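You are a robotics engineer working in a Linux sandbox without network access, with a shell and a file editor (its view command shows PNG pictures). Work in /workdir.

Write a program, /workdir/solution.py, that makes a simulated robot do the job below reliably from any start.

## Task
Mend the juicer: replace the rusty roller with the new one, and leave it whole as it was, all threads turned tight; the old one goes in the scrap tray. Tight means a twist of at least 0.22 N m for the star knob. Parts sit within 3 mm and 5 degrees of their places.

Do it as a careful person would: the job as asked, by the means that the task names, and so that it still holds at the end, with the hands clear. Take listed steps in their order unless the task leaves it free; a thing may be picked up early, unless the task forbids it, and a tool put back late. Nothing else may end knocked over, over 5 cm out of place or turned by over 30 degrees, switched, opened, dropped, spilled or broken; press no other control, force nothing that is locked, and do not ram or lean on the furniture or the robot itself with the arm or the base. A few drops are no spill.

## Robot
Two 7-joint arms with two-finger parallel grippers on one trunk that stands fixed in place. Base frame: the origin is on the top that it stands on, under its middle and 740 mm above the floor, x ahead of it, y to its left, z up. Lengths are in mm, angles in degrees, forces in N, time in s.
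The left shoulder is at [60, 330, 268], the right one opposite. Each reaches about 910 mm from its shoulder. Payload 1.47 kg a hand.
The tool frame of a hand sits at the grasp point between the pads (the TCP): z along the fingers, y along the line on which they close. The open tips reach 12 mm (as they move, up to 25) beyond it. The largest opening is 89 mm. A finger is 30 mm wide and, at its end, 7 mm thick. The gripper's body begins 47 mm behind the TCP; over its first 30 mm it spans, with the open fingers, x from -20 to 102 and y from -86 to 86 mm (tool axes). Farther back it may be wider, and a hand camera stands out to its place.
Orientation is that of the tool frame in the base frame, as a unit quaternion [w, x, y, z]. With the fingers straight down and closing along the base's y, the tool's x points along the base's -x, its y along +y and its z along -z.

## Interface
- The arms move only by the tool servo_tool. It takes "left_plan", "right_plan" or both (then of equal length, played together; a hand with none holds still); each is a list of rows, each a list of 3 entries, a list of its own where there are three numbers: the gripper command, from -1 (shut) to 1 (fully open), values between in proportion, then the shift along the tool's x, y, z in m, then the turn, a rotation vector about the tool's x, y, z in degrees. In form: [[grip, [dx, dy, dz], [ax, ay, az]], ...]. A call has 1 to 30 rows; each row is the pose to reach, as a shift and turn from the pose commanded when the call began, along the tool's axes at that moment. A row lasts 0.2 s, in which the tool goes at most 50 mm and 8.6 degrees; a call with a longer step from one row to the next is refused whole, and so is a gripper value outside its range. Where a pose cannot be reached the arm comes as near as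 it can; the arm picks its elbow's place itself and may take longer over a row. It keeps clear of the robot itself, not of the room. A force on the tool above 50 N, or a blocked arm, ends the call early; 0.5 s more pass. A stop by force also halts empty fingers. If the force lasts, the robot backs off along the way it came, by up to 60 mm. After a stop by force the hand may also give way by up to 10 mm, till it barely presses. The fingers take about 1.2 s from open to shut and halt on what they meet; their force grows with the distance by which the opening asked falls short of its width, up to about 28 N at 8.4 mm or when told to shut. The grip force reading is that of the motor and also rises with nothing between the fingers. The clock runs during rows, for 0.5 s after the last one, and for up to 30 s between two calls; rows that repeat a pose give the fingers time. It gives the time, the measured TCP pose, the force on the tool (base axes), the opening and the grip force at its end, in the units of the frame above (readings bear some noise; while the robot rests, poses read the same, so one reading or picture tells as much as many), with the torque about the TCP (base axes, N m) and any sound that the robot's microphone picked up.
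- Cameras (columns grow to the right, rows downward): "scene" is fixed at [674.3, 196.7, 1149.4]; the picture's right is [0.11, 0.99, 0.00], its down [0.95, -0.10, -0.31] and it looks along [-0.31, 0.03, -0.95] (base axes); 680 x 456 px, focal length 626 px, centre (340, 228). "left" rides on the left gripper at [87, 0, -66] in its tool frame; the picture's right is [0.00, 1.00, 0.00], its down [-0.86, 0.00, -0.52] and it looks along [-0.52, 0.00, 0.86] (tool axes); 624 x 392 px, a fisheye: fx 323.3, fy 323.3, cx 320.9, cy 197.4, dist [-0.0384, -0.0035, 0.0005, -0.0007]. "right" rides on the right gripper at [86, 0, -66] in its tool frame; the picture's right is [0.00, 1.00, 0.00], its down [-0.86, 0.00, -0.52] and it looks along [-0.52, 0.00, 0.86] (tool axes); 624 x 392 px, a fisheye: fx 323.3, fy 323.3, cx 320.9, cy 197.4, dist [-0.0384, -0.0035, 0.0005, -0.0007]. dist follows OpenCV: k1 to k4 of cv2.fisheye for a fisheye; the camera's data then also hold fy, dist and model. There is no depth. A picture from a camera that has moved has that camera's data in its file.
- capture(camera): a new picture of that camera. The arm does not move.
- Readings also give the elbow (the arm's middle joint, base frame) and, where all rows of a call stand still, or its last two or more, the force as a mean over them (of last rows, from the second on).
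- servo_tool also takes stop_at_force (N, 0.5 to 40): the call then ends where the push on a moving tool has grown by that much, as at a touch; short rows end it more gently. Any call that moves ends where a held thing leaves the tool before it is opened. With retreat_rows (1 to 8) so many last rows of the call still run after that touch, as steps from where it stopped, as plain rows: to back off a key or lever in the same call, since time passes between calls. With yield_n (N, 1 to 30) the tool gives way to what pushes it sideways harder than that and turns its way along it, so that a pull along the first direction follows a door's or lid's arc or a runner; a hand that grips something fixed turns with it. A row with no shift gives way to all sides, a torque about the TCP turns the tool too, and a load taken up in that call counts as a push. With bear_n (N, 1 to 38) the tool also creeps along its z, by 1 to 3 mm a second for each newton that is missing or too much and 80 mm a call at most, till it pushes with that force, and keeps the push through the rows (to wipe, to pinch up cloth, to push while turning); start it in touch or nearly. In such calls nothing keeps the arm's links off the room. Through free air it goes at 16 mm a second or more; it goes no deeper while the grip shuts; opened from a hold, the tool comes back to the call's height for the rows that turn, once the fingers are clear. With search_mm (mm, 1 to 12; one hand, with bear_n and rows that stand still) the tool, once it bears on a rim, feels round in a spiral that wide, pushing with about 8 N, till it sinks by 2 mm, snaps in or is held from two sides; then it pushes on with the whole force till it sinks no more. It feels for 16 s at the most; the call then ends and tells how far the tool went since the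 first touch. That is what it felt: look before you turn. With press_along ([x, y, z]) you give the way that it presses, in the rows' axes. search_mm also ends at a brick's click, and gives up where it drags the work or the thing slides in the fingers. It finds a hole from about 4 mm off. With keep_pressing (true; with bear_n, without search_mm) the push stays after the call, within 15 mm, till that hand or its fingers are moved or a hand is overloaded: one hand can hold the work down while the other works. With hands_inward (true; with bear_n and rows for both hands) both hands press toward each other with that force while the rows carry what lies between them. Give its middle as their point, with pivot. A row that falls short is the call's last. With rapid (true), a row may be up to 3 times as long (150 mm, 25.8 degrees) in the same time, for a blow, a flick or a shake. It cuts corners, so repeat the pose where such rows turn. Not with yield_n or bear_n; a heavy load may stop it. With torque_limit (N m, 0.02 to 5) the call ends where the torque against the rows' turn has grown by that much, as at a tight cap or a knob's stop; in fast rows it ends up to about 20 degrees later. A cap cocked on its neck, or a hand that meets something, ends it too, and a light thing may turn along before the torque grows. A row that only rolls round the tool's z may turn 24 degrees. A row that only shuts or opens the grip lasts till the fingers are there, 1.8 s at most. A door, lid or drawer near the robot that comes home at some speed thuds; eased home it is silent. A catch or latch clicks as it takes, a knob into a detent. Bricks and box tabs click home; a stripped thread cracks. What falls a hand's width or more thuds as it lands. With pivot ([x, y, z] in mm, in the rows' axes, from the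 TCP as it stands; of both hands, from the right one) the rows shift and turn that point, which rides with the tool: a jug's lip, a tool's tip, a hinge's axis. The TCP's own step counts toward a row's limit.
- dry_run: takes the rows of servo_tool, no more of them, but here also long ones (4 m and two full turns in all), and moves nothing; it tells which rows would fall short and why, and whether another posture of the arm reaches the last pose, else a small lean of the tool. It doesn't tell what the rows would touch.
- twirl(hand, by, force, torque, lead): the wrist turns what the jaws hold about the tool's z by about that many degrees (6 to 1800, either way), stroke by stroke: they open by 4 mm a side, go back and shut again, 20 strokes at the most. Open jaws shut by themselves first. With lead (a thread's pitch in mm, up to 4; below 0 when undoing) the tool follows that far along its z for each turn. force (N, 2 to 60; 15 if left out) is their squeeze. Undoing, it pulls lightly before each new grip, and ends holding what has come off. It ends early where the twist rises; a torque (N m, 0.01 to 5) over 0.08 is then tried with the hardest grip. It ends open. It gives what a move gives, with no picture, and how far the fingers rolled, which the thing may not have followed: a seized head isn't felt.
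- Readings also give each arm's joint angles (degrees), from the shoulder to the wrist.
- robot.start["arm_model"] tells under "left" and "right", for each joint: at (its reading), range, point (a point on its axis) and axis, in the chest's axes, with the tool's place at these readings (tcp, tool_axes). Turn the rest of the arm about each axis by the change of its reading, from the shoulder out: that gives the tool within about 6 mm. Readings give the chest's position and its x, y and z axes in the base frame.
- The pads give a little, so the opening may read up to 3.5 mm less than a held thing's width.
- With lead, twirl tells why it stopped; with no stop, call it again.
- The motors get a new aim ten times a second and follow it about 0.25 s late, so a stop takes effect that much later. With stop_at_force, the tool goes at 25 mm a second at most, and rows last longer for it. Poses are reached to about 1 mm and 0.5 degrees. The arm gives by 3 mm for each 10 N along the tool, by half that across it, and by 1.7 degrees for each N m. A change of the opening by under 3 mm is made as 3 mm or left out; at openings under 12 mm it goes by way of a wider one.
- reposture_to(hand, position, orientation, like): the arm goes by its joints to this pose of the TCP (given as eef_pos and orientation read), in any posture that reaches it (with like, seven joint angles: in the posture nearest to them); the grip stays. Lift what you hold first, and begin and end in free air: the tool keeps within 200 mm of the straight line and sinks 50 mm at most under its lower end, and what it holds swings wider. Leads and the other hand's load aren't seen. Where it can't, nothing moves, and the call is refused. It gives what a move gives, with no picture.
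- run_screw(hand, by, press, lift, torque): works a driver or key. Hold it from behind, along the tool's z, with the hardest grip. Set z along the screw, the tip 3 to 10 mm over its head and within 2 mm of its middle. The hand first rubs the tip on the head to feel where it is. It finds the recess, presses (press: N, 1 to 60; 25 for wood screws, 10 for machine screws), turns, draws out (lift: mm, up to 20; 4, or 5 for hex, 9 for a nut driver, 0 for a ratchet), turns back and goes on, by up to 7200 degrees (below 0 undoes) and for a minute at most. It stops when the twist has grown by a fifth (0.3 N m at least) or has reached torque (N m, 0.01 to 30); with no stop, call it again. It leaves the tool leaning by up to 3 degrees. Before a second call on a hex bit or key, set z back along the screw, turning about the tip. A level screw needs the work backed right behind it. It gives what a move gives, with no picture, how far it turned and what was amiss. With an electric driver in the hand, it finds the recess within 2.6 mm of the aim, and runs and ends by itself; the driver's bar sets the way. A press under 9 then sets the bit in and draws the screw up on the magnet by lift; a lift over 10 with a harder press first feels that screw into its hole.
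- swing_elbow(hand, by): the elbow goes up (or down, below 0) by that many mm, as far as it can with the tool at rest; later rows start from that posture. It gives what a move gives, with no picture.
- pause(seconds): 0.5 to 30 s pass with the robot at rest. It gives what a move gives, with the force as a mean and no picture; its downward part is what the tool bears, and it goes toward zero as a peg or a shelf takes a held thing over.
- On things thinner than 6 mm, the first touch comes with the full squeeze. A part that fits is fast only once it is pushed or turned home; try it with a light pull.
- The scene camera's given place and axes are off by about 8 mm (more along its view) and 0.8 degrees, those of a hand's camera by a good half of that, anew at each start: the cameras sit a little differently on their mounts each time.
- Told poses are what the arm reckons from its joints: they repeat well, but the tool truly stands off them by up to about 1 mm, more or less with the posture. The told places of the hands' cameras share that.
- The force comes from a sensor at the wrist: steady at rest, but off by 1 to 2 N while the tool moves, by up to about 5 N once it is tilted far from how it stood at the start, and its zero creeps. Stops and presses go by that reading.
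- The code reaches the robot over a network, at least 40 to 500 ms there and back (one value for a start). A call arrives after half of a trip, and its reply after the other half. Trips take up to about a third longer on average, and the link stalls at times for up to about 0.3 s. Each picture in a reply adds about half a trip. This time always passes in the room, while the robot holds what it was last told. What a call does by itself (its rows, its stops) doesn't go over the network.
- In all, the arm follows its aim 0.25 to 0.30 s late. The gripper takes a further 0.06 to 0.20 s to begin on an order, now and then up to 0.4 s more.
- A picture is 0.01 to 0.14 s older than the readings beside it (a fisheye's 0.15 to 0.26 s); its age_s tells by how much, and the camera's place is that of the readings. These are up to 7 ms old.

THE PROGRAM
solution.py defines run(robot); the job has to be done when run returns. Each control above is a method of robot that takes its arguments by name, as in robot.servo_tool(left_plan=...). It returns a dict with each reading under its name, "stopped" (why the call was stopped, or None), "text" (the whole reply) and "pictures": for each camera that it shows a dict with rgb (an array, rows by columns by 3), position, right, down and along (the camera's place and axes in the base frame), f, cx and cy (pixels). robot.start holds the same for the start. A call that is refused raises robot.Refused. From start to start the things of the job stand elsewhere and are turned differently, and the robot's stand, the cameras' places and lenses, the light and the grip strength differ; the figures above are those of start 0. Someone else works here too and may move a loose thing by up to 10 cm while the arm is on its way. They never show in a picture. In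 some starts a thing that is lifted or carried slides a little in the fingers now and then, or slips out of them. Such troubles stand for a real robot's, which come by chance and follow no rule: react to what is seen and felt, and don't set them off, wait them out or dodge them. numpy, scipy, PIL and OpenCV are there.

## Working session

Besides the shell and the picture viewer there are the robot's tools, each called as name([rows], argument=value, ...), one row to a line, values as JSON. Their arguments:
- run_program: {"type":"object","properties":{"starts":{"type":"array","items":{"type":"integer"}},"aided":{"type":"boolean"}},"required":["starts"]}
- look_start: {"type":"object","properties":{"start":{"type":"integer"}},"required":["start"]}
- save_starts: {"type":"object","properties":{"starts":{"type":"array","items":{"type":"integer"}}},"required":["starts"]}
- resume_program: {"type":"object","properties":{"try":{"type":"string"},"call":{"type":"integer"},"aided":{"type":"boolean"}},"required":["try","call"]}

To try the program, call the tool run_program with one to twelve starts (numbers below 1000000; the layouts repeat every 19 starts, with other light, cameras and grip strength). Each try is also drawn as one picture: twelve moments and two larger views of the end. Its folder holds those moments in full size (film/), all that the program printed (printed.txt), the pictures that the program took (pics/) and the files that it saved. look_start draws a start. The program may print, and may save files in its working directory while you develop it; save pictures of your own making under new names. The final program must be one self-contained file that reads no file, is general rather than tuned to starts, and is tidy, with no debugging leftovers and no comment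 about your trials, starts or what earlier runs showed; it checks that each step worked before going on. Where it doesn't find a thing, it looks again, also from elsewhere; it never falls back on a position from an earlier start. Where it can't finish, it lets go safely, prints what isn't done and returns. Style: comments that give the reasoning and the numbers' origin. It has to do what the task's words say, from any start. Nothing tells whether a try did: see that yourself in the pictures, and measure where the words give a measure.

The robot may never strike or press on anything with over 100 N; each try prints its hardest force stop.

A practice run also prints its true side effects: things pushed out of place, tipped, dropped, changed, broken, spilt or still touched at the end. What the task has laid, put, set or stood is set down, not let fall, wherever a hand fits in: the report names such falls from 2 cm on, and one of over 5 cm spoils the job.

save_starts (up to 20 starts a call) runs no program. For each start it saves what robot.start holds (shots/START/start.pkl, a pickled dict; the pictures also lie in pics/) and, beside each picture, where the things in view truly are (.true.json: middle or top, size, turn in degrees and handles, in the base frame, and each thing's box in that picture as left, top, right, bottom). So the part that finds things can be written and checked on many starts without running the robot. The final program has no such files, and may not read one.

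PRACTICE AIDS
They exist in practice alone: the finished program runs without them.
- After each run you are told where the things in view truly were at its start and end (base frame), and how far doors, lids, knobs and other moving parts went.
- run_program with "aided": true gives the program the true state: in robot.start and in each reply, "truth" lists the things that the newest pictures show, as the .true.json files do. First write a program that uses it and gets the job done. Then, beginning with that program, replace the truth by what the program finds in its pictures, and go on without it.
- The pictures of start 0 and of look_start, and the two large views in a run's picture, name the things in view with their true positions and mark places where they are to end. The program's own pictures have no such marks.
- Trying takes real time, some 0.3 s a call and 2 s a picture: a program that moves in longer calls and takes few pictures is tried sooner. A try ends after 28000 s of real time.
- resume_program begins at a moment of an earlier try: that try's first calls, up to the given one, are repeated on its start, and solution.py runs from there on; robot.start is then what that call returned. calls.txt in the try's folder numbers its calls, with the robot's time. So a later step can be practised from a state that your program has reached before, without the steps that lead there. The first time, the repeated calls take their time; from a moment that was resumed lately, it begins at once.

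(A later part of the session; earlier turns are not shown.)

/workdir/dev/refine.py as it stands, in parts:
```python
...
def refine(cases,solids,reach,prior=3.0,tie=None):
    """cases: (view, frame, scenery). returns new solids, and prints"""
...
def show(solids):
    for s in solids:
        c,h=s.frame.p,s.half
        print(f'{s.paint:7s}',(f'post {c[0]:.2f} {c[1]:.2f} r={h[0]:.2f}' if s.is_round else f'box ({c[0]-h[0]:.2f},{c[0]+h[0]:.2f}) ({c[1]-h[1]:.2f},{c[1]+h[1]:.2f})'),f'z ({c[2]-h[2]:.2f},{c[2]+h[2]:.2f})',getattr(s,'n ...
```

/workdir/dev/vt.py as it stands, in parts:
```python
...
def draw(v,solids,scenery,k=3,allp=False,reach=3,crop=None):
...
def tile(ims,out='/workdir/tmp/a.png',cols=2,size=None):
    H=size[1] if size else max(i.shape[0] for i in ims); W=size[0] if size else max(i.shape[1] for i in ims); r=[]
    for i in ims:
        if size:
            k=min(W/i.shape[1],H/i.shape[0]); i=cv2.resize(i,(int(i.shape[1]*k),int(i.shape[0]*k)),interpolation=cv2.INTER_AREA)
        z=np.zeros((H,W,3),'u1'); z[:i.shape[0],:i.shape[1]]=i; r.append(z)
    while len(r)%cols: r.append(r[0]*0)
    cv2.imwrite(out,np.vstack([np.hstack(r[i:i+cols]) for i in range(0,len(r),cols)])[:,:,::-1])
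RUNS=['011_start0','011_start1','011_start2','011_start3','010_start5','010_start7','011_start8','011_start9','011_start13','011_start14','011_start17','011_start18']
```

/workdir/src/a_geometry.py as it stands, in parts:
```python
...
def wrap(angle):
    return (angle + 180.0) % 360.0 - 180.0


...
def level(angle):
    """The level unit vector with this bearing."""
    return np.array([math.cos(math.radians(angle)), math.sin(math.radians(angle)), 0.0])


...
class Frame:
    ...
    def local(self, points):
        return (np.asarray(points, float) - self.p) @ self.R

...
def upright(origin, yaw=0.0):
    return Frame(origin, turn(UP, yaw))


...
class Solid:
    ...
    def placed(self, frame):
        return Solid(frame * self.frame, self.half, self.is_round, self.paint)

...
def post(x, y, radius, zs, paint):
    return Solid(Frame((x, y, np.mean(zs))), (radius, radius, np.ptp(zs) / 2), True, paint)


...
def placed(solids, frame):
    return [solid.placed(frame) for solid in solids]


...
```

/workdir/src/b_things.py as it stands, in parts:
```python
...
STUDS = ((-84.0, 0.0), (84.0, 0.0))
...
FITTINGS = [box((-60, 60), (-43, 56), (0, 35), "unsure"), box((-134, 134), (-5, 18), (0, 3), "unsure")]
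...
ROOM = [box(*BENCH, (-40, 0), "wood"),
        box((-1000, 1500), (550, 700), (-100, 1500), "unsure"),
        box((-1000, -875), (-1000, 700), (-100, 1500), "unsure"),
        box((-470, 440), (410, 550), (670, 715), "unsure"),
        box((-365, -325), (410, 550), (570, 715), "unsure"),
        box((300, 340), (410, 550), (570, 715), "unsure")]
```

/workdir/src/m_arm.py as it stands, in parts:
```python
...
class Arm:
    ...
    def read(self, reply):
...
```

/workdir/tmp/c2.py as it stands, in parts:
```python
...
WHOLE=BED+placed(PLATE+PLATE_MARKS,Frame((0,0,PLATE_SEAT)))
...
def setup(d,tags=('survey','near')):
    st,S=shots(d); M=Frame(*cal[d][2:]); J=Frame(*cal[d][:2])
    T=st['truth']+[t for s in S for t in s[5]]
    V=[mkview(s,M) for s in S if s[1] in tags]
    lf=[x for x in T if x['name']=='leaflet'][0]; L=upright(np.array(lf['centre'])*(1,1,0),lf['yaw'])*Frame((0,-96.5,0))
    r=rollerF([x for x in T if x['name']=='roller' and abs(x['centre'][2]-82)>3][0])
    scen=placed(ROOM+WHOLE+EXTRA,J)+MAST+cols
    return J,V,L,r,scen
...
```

View /workdir/tmp/a.png

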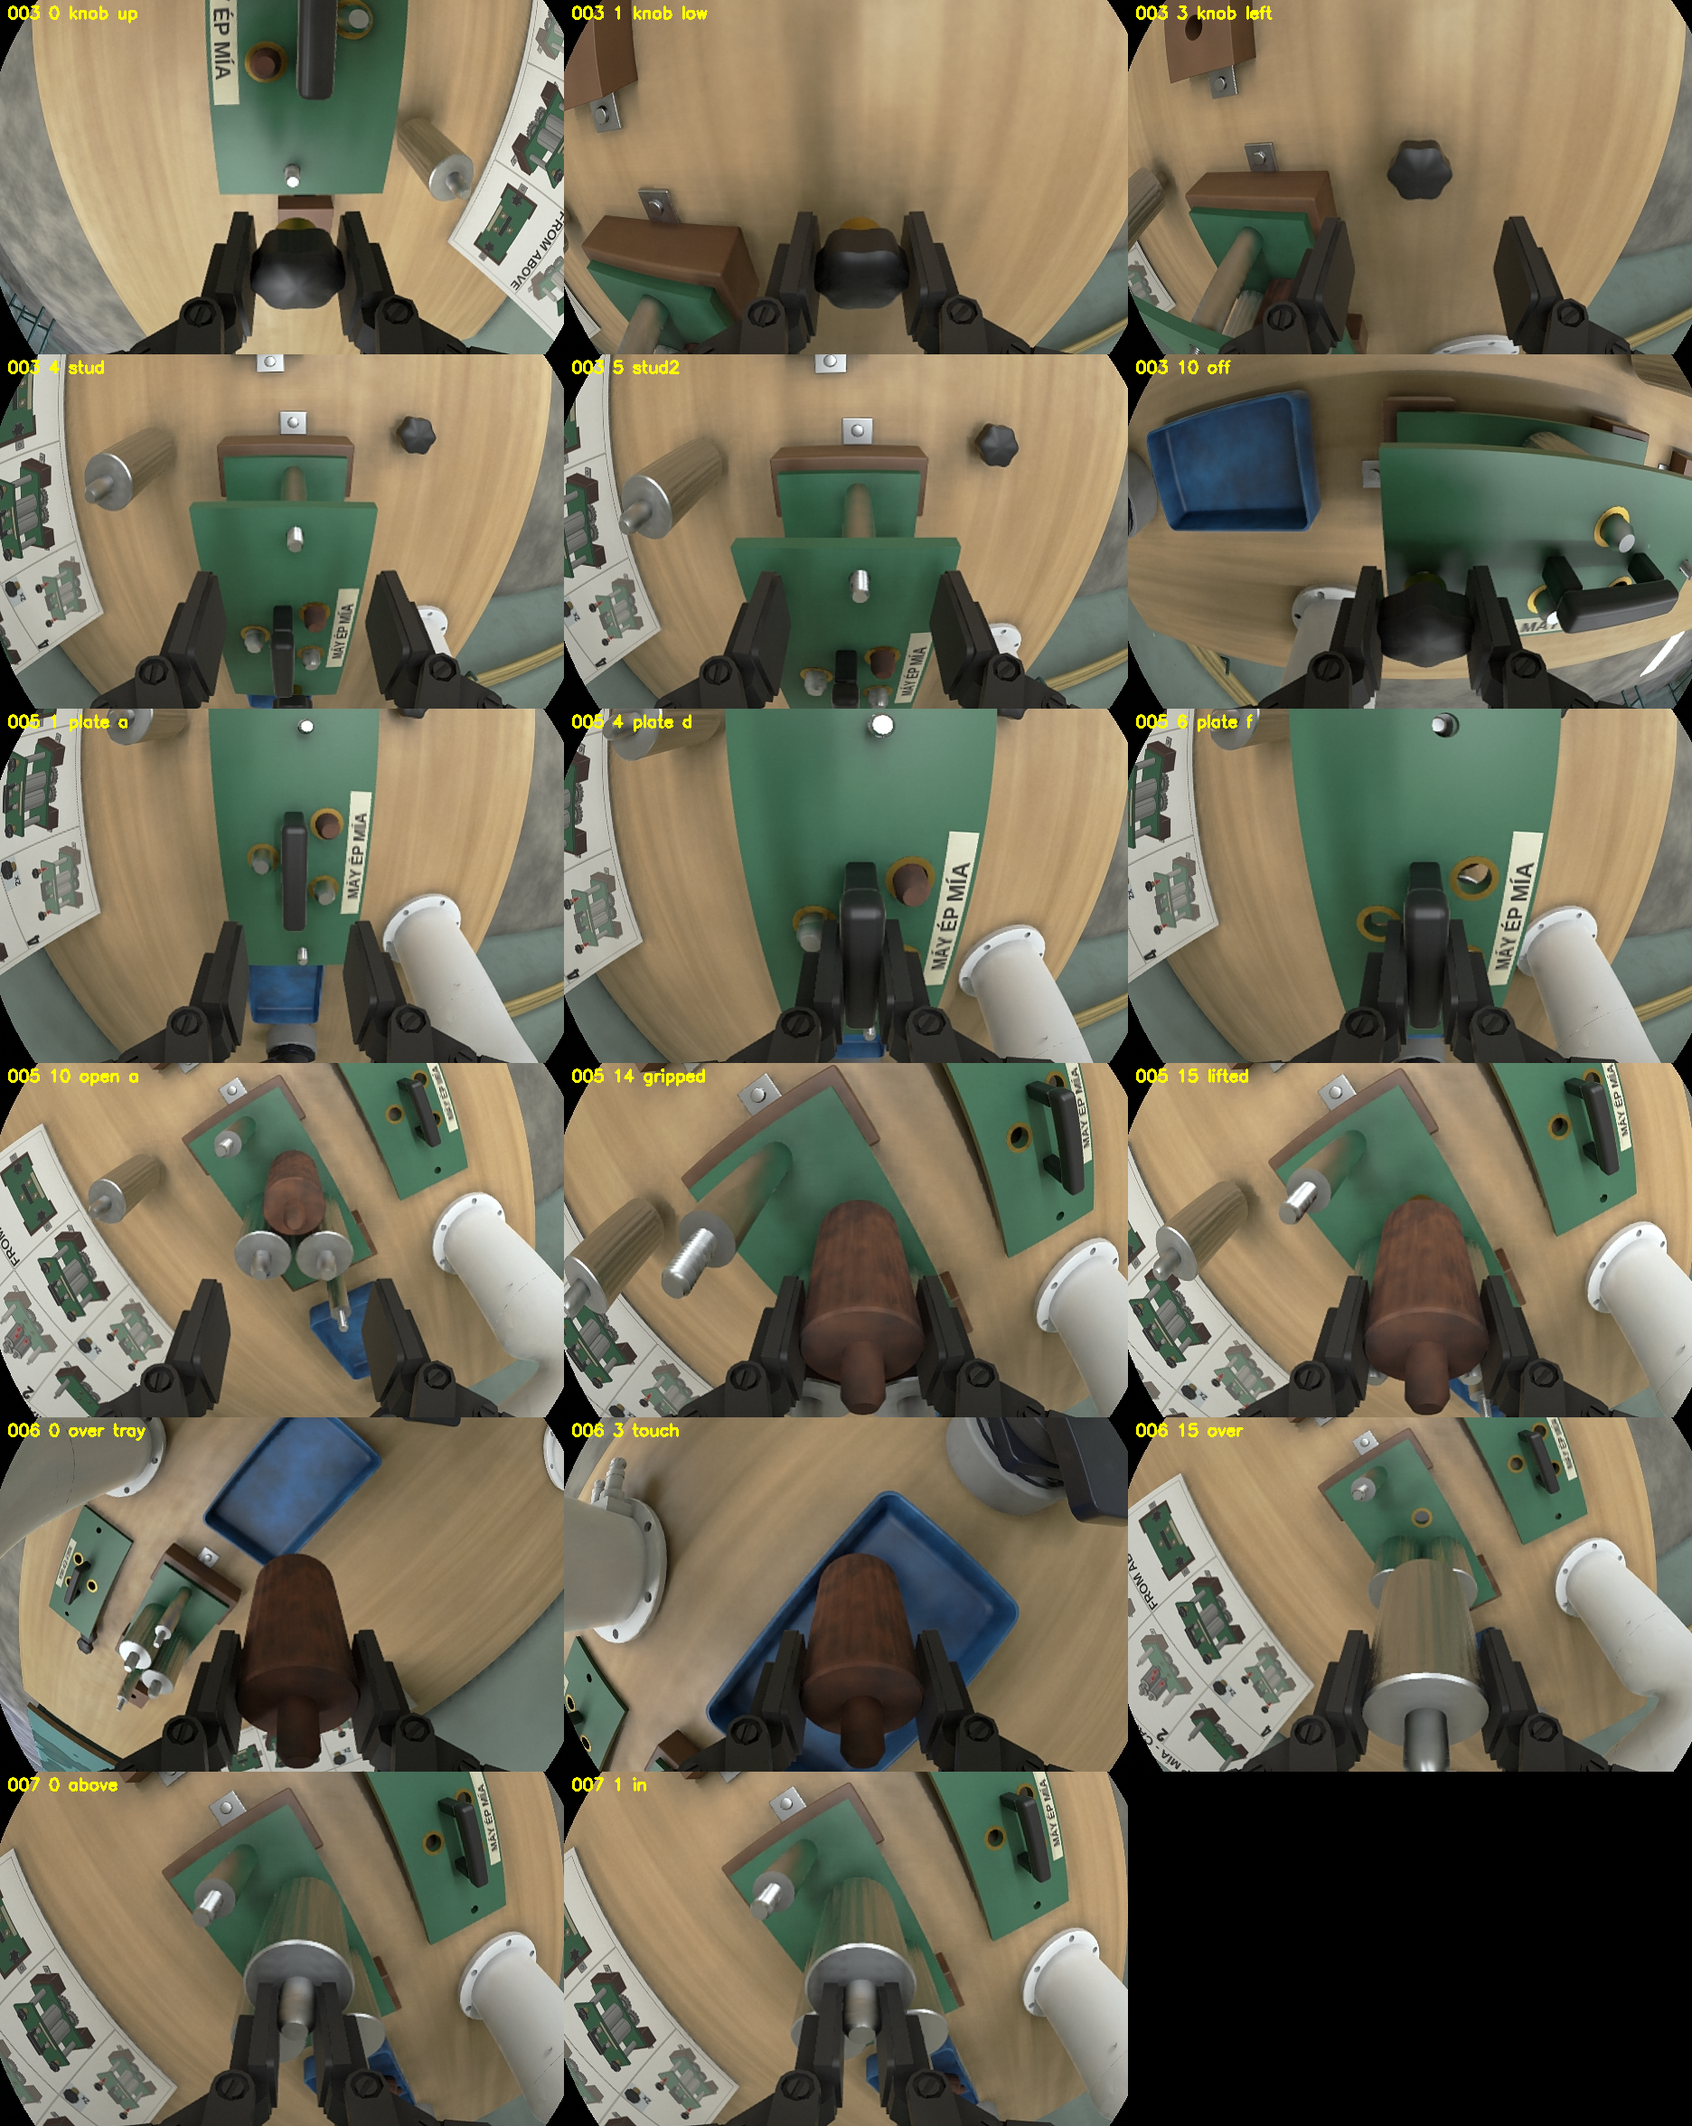

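```bash
cd /workdir && cat dev/e3.py dev/e4.py | cut -c1-220; cat > tmp/c7.py <<'E'
exec(open('/workdir/tmp/c2.py').read().split("if __name__")[0])
exec(open('/workdir/dev/refine.py').read().split('\n',1)[1])
def star(r0,rl,rc,z0,z1,rs):
    return [post(0,0,r0,(z0,z1),'black'),post(0,0,rs,(0,z0),'brass')]+[post(*(rc*level(a))[:2],rl,(z0,z1),'black') for a in range(0,360,60)]
K=star(14.5,6,11.3,15,25,9)
cases=[];ims=[]
for d in RUNS:
    J,V,L,r,scen=setup(d,('near','survey'))
    scen=placed(ROOM+WHOLE+FITTINGS[:4],J)
    for x,y in STUDS:
        G=[fit(V,K,J*upright((x,y,131),a),(2,2,0,0,0,15),scen,(5,3,2)) for a in(0,20,40)]
        Q,sh=max(G,key=lambda g:g[1]); print(d,J.local(Q.p),round(wrap(Q.yaw-J.yaw)),round(sh,2),[round(g[1],2) for g in G])
        cases+=[(v,Q,scen) for v in V]
    if len(ims)<12: ims+=[draw(v,placed(K,Q),scen,6,crop=8) for v in V[-4:]]
for _ in range(2):
    K=refine(cases,K,3); 
show(K)
tile(ims,cols=4,size=(400,400))
E
python3 tmp/c7.py
```

```text
def run(robot):
    S=robot.start
    hand='right'
    x=X(robot,hand); x.grip(46)
    c=np.array([311,-325.5,0]); u=np.array([.7071,-.7071,0]); v=np.array([.7071,.7071,0])
    J=lambda a,b,z: c+a*u+b*v+np.array([0,0,z])
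    z=160
    x.go(J(-84,0,z),down(-165)); 
    for i in range(8):
        x.grip(0)
        n=13; A=300; rows=[[-1,[0,0,-1.0*A*k/n/360/1000],[0,0,-A*k/n]] for k in range(1,n+1)]
        x.rows(rows,'turn'); z+=A/360
        z0=x.p()[2]
        r=x.rows([[-1,[0,0,-.003],[0,0,0]]]*3,'pull')
        if x.p()[2]-z0>1.5: break
        rows=[[0.05,[0,0,.003],[0,0,0]]]*4+[[0.05,[0,0,0.003],[0,0,A*k/n]] for k in range(1,n+1)]
        x.g=0.05; x.rows(rows,'back'); x.go(J(-84,0,z),down(-165))
    else: return
    x.go(x.p()+[0,0,50],step=10); x.shot('knob up'); x.tr('star knob')
    x.go(x.p(),down(45)); x.go(x.p(),down(-45))
    x.go(J(170,-110,220),down(-45)); x.go(J(170,-110,45),down(-45))
    x.go(J(170,-110,20),down(-45),step=3,stop_at_force=4)
    x.grip(60); x.go(J(170,-110,220))
    # plate
    x.go(J(0,6.4,240),down(-45)); x.grip(40); x.shot('plate a')
    x.go(J(0,6.4,190),down(-45)); x.shot('plate b')
    x.go(J(0,6.4,171),down(-45)); x.shot('plate c')
    x.grip(0); x.shot('plate d')
    x.go(x.p()+[0,0,8],step=2); r=x.note(robot.pause(seconds=0.6)); print(r['right_mean force']); x.shot('plate e')
    if r['right_mean force'][2]<-12: return
    x.go(x.p()+[0,0,30],step=4); r=x.note(robot.pause(seconds=0.6)); print(r['right_mean force']); x.shot('plate f'); x.tr('green cheek plate','roller','rusty roller'); x.shot('s','scene')
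    x.go(J(20,-150,210)); x.go(J(20,-150,60));  x.go(J(20,-150,30),step=3,stop_at_force=5); x.shot('plate down')
    x.grip(40); x.go(J(20,-150,140)); x.shot('plate left'); x.tr('green cheek plate'); x.go(J(20,-150,240))
    # rusty
    x.go(J(23.5,-13.6,240),down(-75)); x.grip(56); x.shot('open a')
    x.go(J(23.5,-13.6,175),down(-75)); x.shot('open b')
    x.go(J(23.5,-13.6,150),down(-75)); x.shot('open c')
    r=x.go(J(23.5,-13.6,120),down(-75),step=4,stop_at_force=8); x.shot('open d')
    if r['stopped']: return
    x.grip(0); x.shot('gripped')
    x.go(x.p()+[0,0,10],step=2); r=x.note(robot.pause(seconds=0.6)); print(r['right_mean force'])
    x.go(x.p()+[0,0,25],step=4); r=x.note(robot.pause(seconds=0.6)); print(r['right_mean force']); x.shot('lifted'); x.tr('roller','rusty roller'); x.shot('s','scene')
    x.go(x.p()+[0,0,110]); x.shot('high')
def run(robot):
    S=robot.start
    hand='right'
    x=X(robot,hand); x.g=-1
    c=np.array([311,-325.5,0]); u=np.array([.7071,-.7071,0]); v=np.array([.7071,.7071,0])
    J=lambda a,b,z: c+a*u+b*v+np.array([0,0,z])
    x.note(S)
    # park left
    rep=robot.dry_run(left_plan=[[1,[0.1,0.3,-0.1],[0,0,0]],[1,[0.1,0.9,-0.1],[0,0,0]],[1,[0.1,0.3,-0.1],[0,0,-170]]]); print({k:v for k,v in rep.items()})
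    rep=robot.dry_run(left_plan=[[1,[0.1,0.3,-0.1],[0,0,0]]]); print({k:v for k,v in rep.items()})
    L=X(robot,'left'); L.go([400,300,420])
    x.last=L.last
    tray=np.array([141,-127,0.])
    d=np.array([np.cos(np.radians(-5)),np.sin(np.radians(-5)),0])
    x.go(x.p()+[0,0,10]);x.go(tray+[30,0,275],down(15)); x.go(tray+[30,0,275],down(95)); x.go(tray+[30,0,275],down(175)); x.shot('over tray')
    R=lean(175,30); print(R)
    if R[2,0]<0: R=lean(175,-30)
    tip=tray-d*55+[0,0,4]
    # tip is 100 beyond the TCP
    a=R[:,2]
    x.go(tip-a*100+[0,0,60],R); x.shot('tilted'); x.shot('s','scene')
    x.go(tip-a*100+[0,0,10],R)
    r=x.go(tip-a*100+[0,0,-5],R,step=3,stop_at_force=4); x.shot('touch')
    if not r['stopped']: return
    g0=x.p()+a*12
    for th in range(35,95,5):
        t=np.radians(th)
        h=max(88*np.cos(t)+4*np.sin(t), 66*np.cos(t)+22*np.sin(t))
        g=tip+d*88*np.sin(t)+[0,0,h]
        r=x.go(g-a*12,R,step=4,tag=f'piv{th}'); x.tr('rusty roller')
        if r['stopped'] or r['right_ft_force'][2]>25: break
        if th%15==0: x.shot(f'piv{th}')
    x.grip(58); x.shot('open'); x.tr('rusty roller')
    x.go(x.p()+[0,0,120]); x.shot('left'); x.tr('rusty roller','scrap tray')
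    x.go(tray+[30,0,275],down(175)); x.go(tray+[30,0,275],down(95)); x.go(tray+[30,0,275],down(15));  x.shot('tray')
    # new roller
    n=np.array([478,-310,0.])
    x.go(n+[0,0,275],down(-75)); x.grip(70); x.shot('new a'); x.go(n+[0,0,160],down(-75));  x.shot('new b')
    r=x.go(n+[0,0,95],down(-75),step=5,stop_at_force=5); x.shot('new c'); x.grip(0); x.shot('new d')
    x.go(x.p()+[0,0,170]); x.shot('new e'); x.tr('roller')
    x.go(J(23.5,-13.6,265),down(-75)); x.shot('over')
011_start0 [-84.16   0.38 131.  ] 30 0.39 [np.float64(0.16), np.float64(0.38), np.float64(0.39)]
011_start0 [ 84.02   0.66 131.  ] 30 0.36 [np.float64(0.15), np.float64(0.36), np.float64(0.35)]
011_start1 [-85.03   0.12 131.  ] 30 0.26 [np.float64(0.12), np.float64(0.26), np.float64(0.26)]
011_start1 [ 84.65   0.42 131.  ] 33 0.29 [np.float64(0.15), np.float64(0.29), np.float64(0.29)]
011_start2 [-84.54  -0.35 131.  ] 30 0.31 [np.float64(0.15), np.float64(0.31), np.float64(0.31)]
011_start2 [ 83.8    0.31 131.  ] 32 0.29 [np.float64(0.14), np.float64(0.29), np.float64(0.27)]
011_start3 [-83.87   0.7  131.  ] 30 0.36 [np.float64(0.18), np.float64(0.36), np.float64(0.36)]
011_start3 [ 84.68   0.04 131.  ] 29 0.4 [np.float64(0.18), np.float64(0.4), np.float64(0.4)]
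010_start5 [-84.72  -0.07 131.  ] 29 0.33 [np.float64(0.16), np.float64(0.33), np.float64(0.32)]
010_start5 [ 83.7    0.59 131.  ] 30 0.31 [np.float64(0.16), np.float64(0.31), np.float64(0.31)]
010_start7 [-84.64   0.07 131.  ] 29 0.26 [np.float64(0.15), np.float64(0.25), np.float64(0.26)]
010_start7 [ 83.85   0.48 131.  ] 31 0.34 [np.float64(0.17), np.float64(0.32), np.float64(0.34)]
011_start8 [-84.35   0.24 131.  ] 29 0.37 [np.float64(0.19), np.float64(0.37), np.float64(0.36)]
011_start8 [ 84.42   0.27 131.  ] 30 0.36 [np.float64(0.19), np.float64(0.36), np.float64(0.36)]
011_start9 [-84.22  -0.15 131.  ] 30 0.39 [np.float64(0.17), np.float64(0.39), np.float64(0.39)]
011_start9 [ 84.82   0.14 131.  ] 30 0.36 [np.float64(0.19), np.float64(0.34), np.float64(0.36)]
011_start13 [-84.88  -0.09 131.  ] 29 0.35 [np.float64(0.16), np.float64(0.35), np.float64(0.34)]
011_start13 [ 83.72   0.63 131.  ] 29 0.28 [np.float64(0.16), np.float64(0.26), np.float64(0.28)]
011_start14 [-84.68   0.04 131.  ] 30 0.34 [np.float64(0.16), np.float64(0.34), np.float64(0.33)]
011_start14 [ 84.67   0.32 131.  ] 30 0.36 [np.float64(0.17), np.float64(0.36), np.float64(0.35)]
011_start17 [-84.66  -0.27 131.  ] 28 0.34 [np.float64(0.2), np.float64(0.34), np.float64(0.33)]
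011_start17 [ 83.71   0.51 131.  ] 30 0.31 [np.float64(0.2), np.float64(0.31), np.float64(0.29)]
011_start18 [-84.62   0.25 131.  ] 30 0.29 [np.float64(0.12), np.float64(0.29), np.float64(0.29)]
011_start18 [ 84.15   0.59 131.  ] 29 0.32 [np.float64(0.15), np.float64(0.32), np.float64(0.3)]
black   post 0.05 -0.31 r=15.64 z (14.56,26.55) 1910 0.76
brass   post 0.03 0.01 r=9.03 z (-0.18,15.00) 194 0.91
black   post 9.97 -0.62 r=7.49 z (14.61,25.86) 749 0.83
black   post 5.25 8.96 r=6.92 z (14.48,25.83) 850 0.85
black   post -5.10 8.70 r=7.26 z (14.72,25.68) 739 0.81
black   post -10.44 -0.35 r=6.93 z (14.34,26.92) 662 0.73
black   post -5.13 -9.70 r=7.17 z (15.51,25.69) 955 0.79
black   post 5.25 -9.23 r=7.25 z (14.79,25.93) 630 0.85
```

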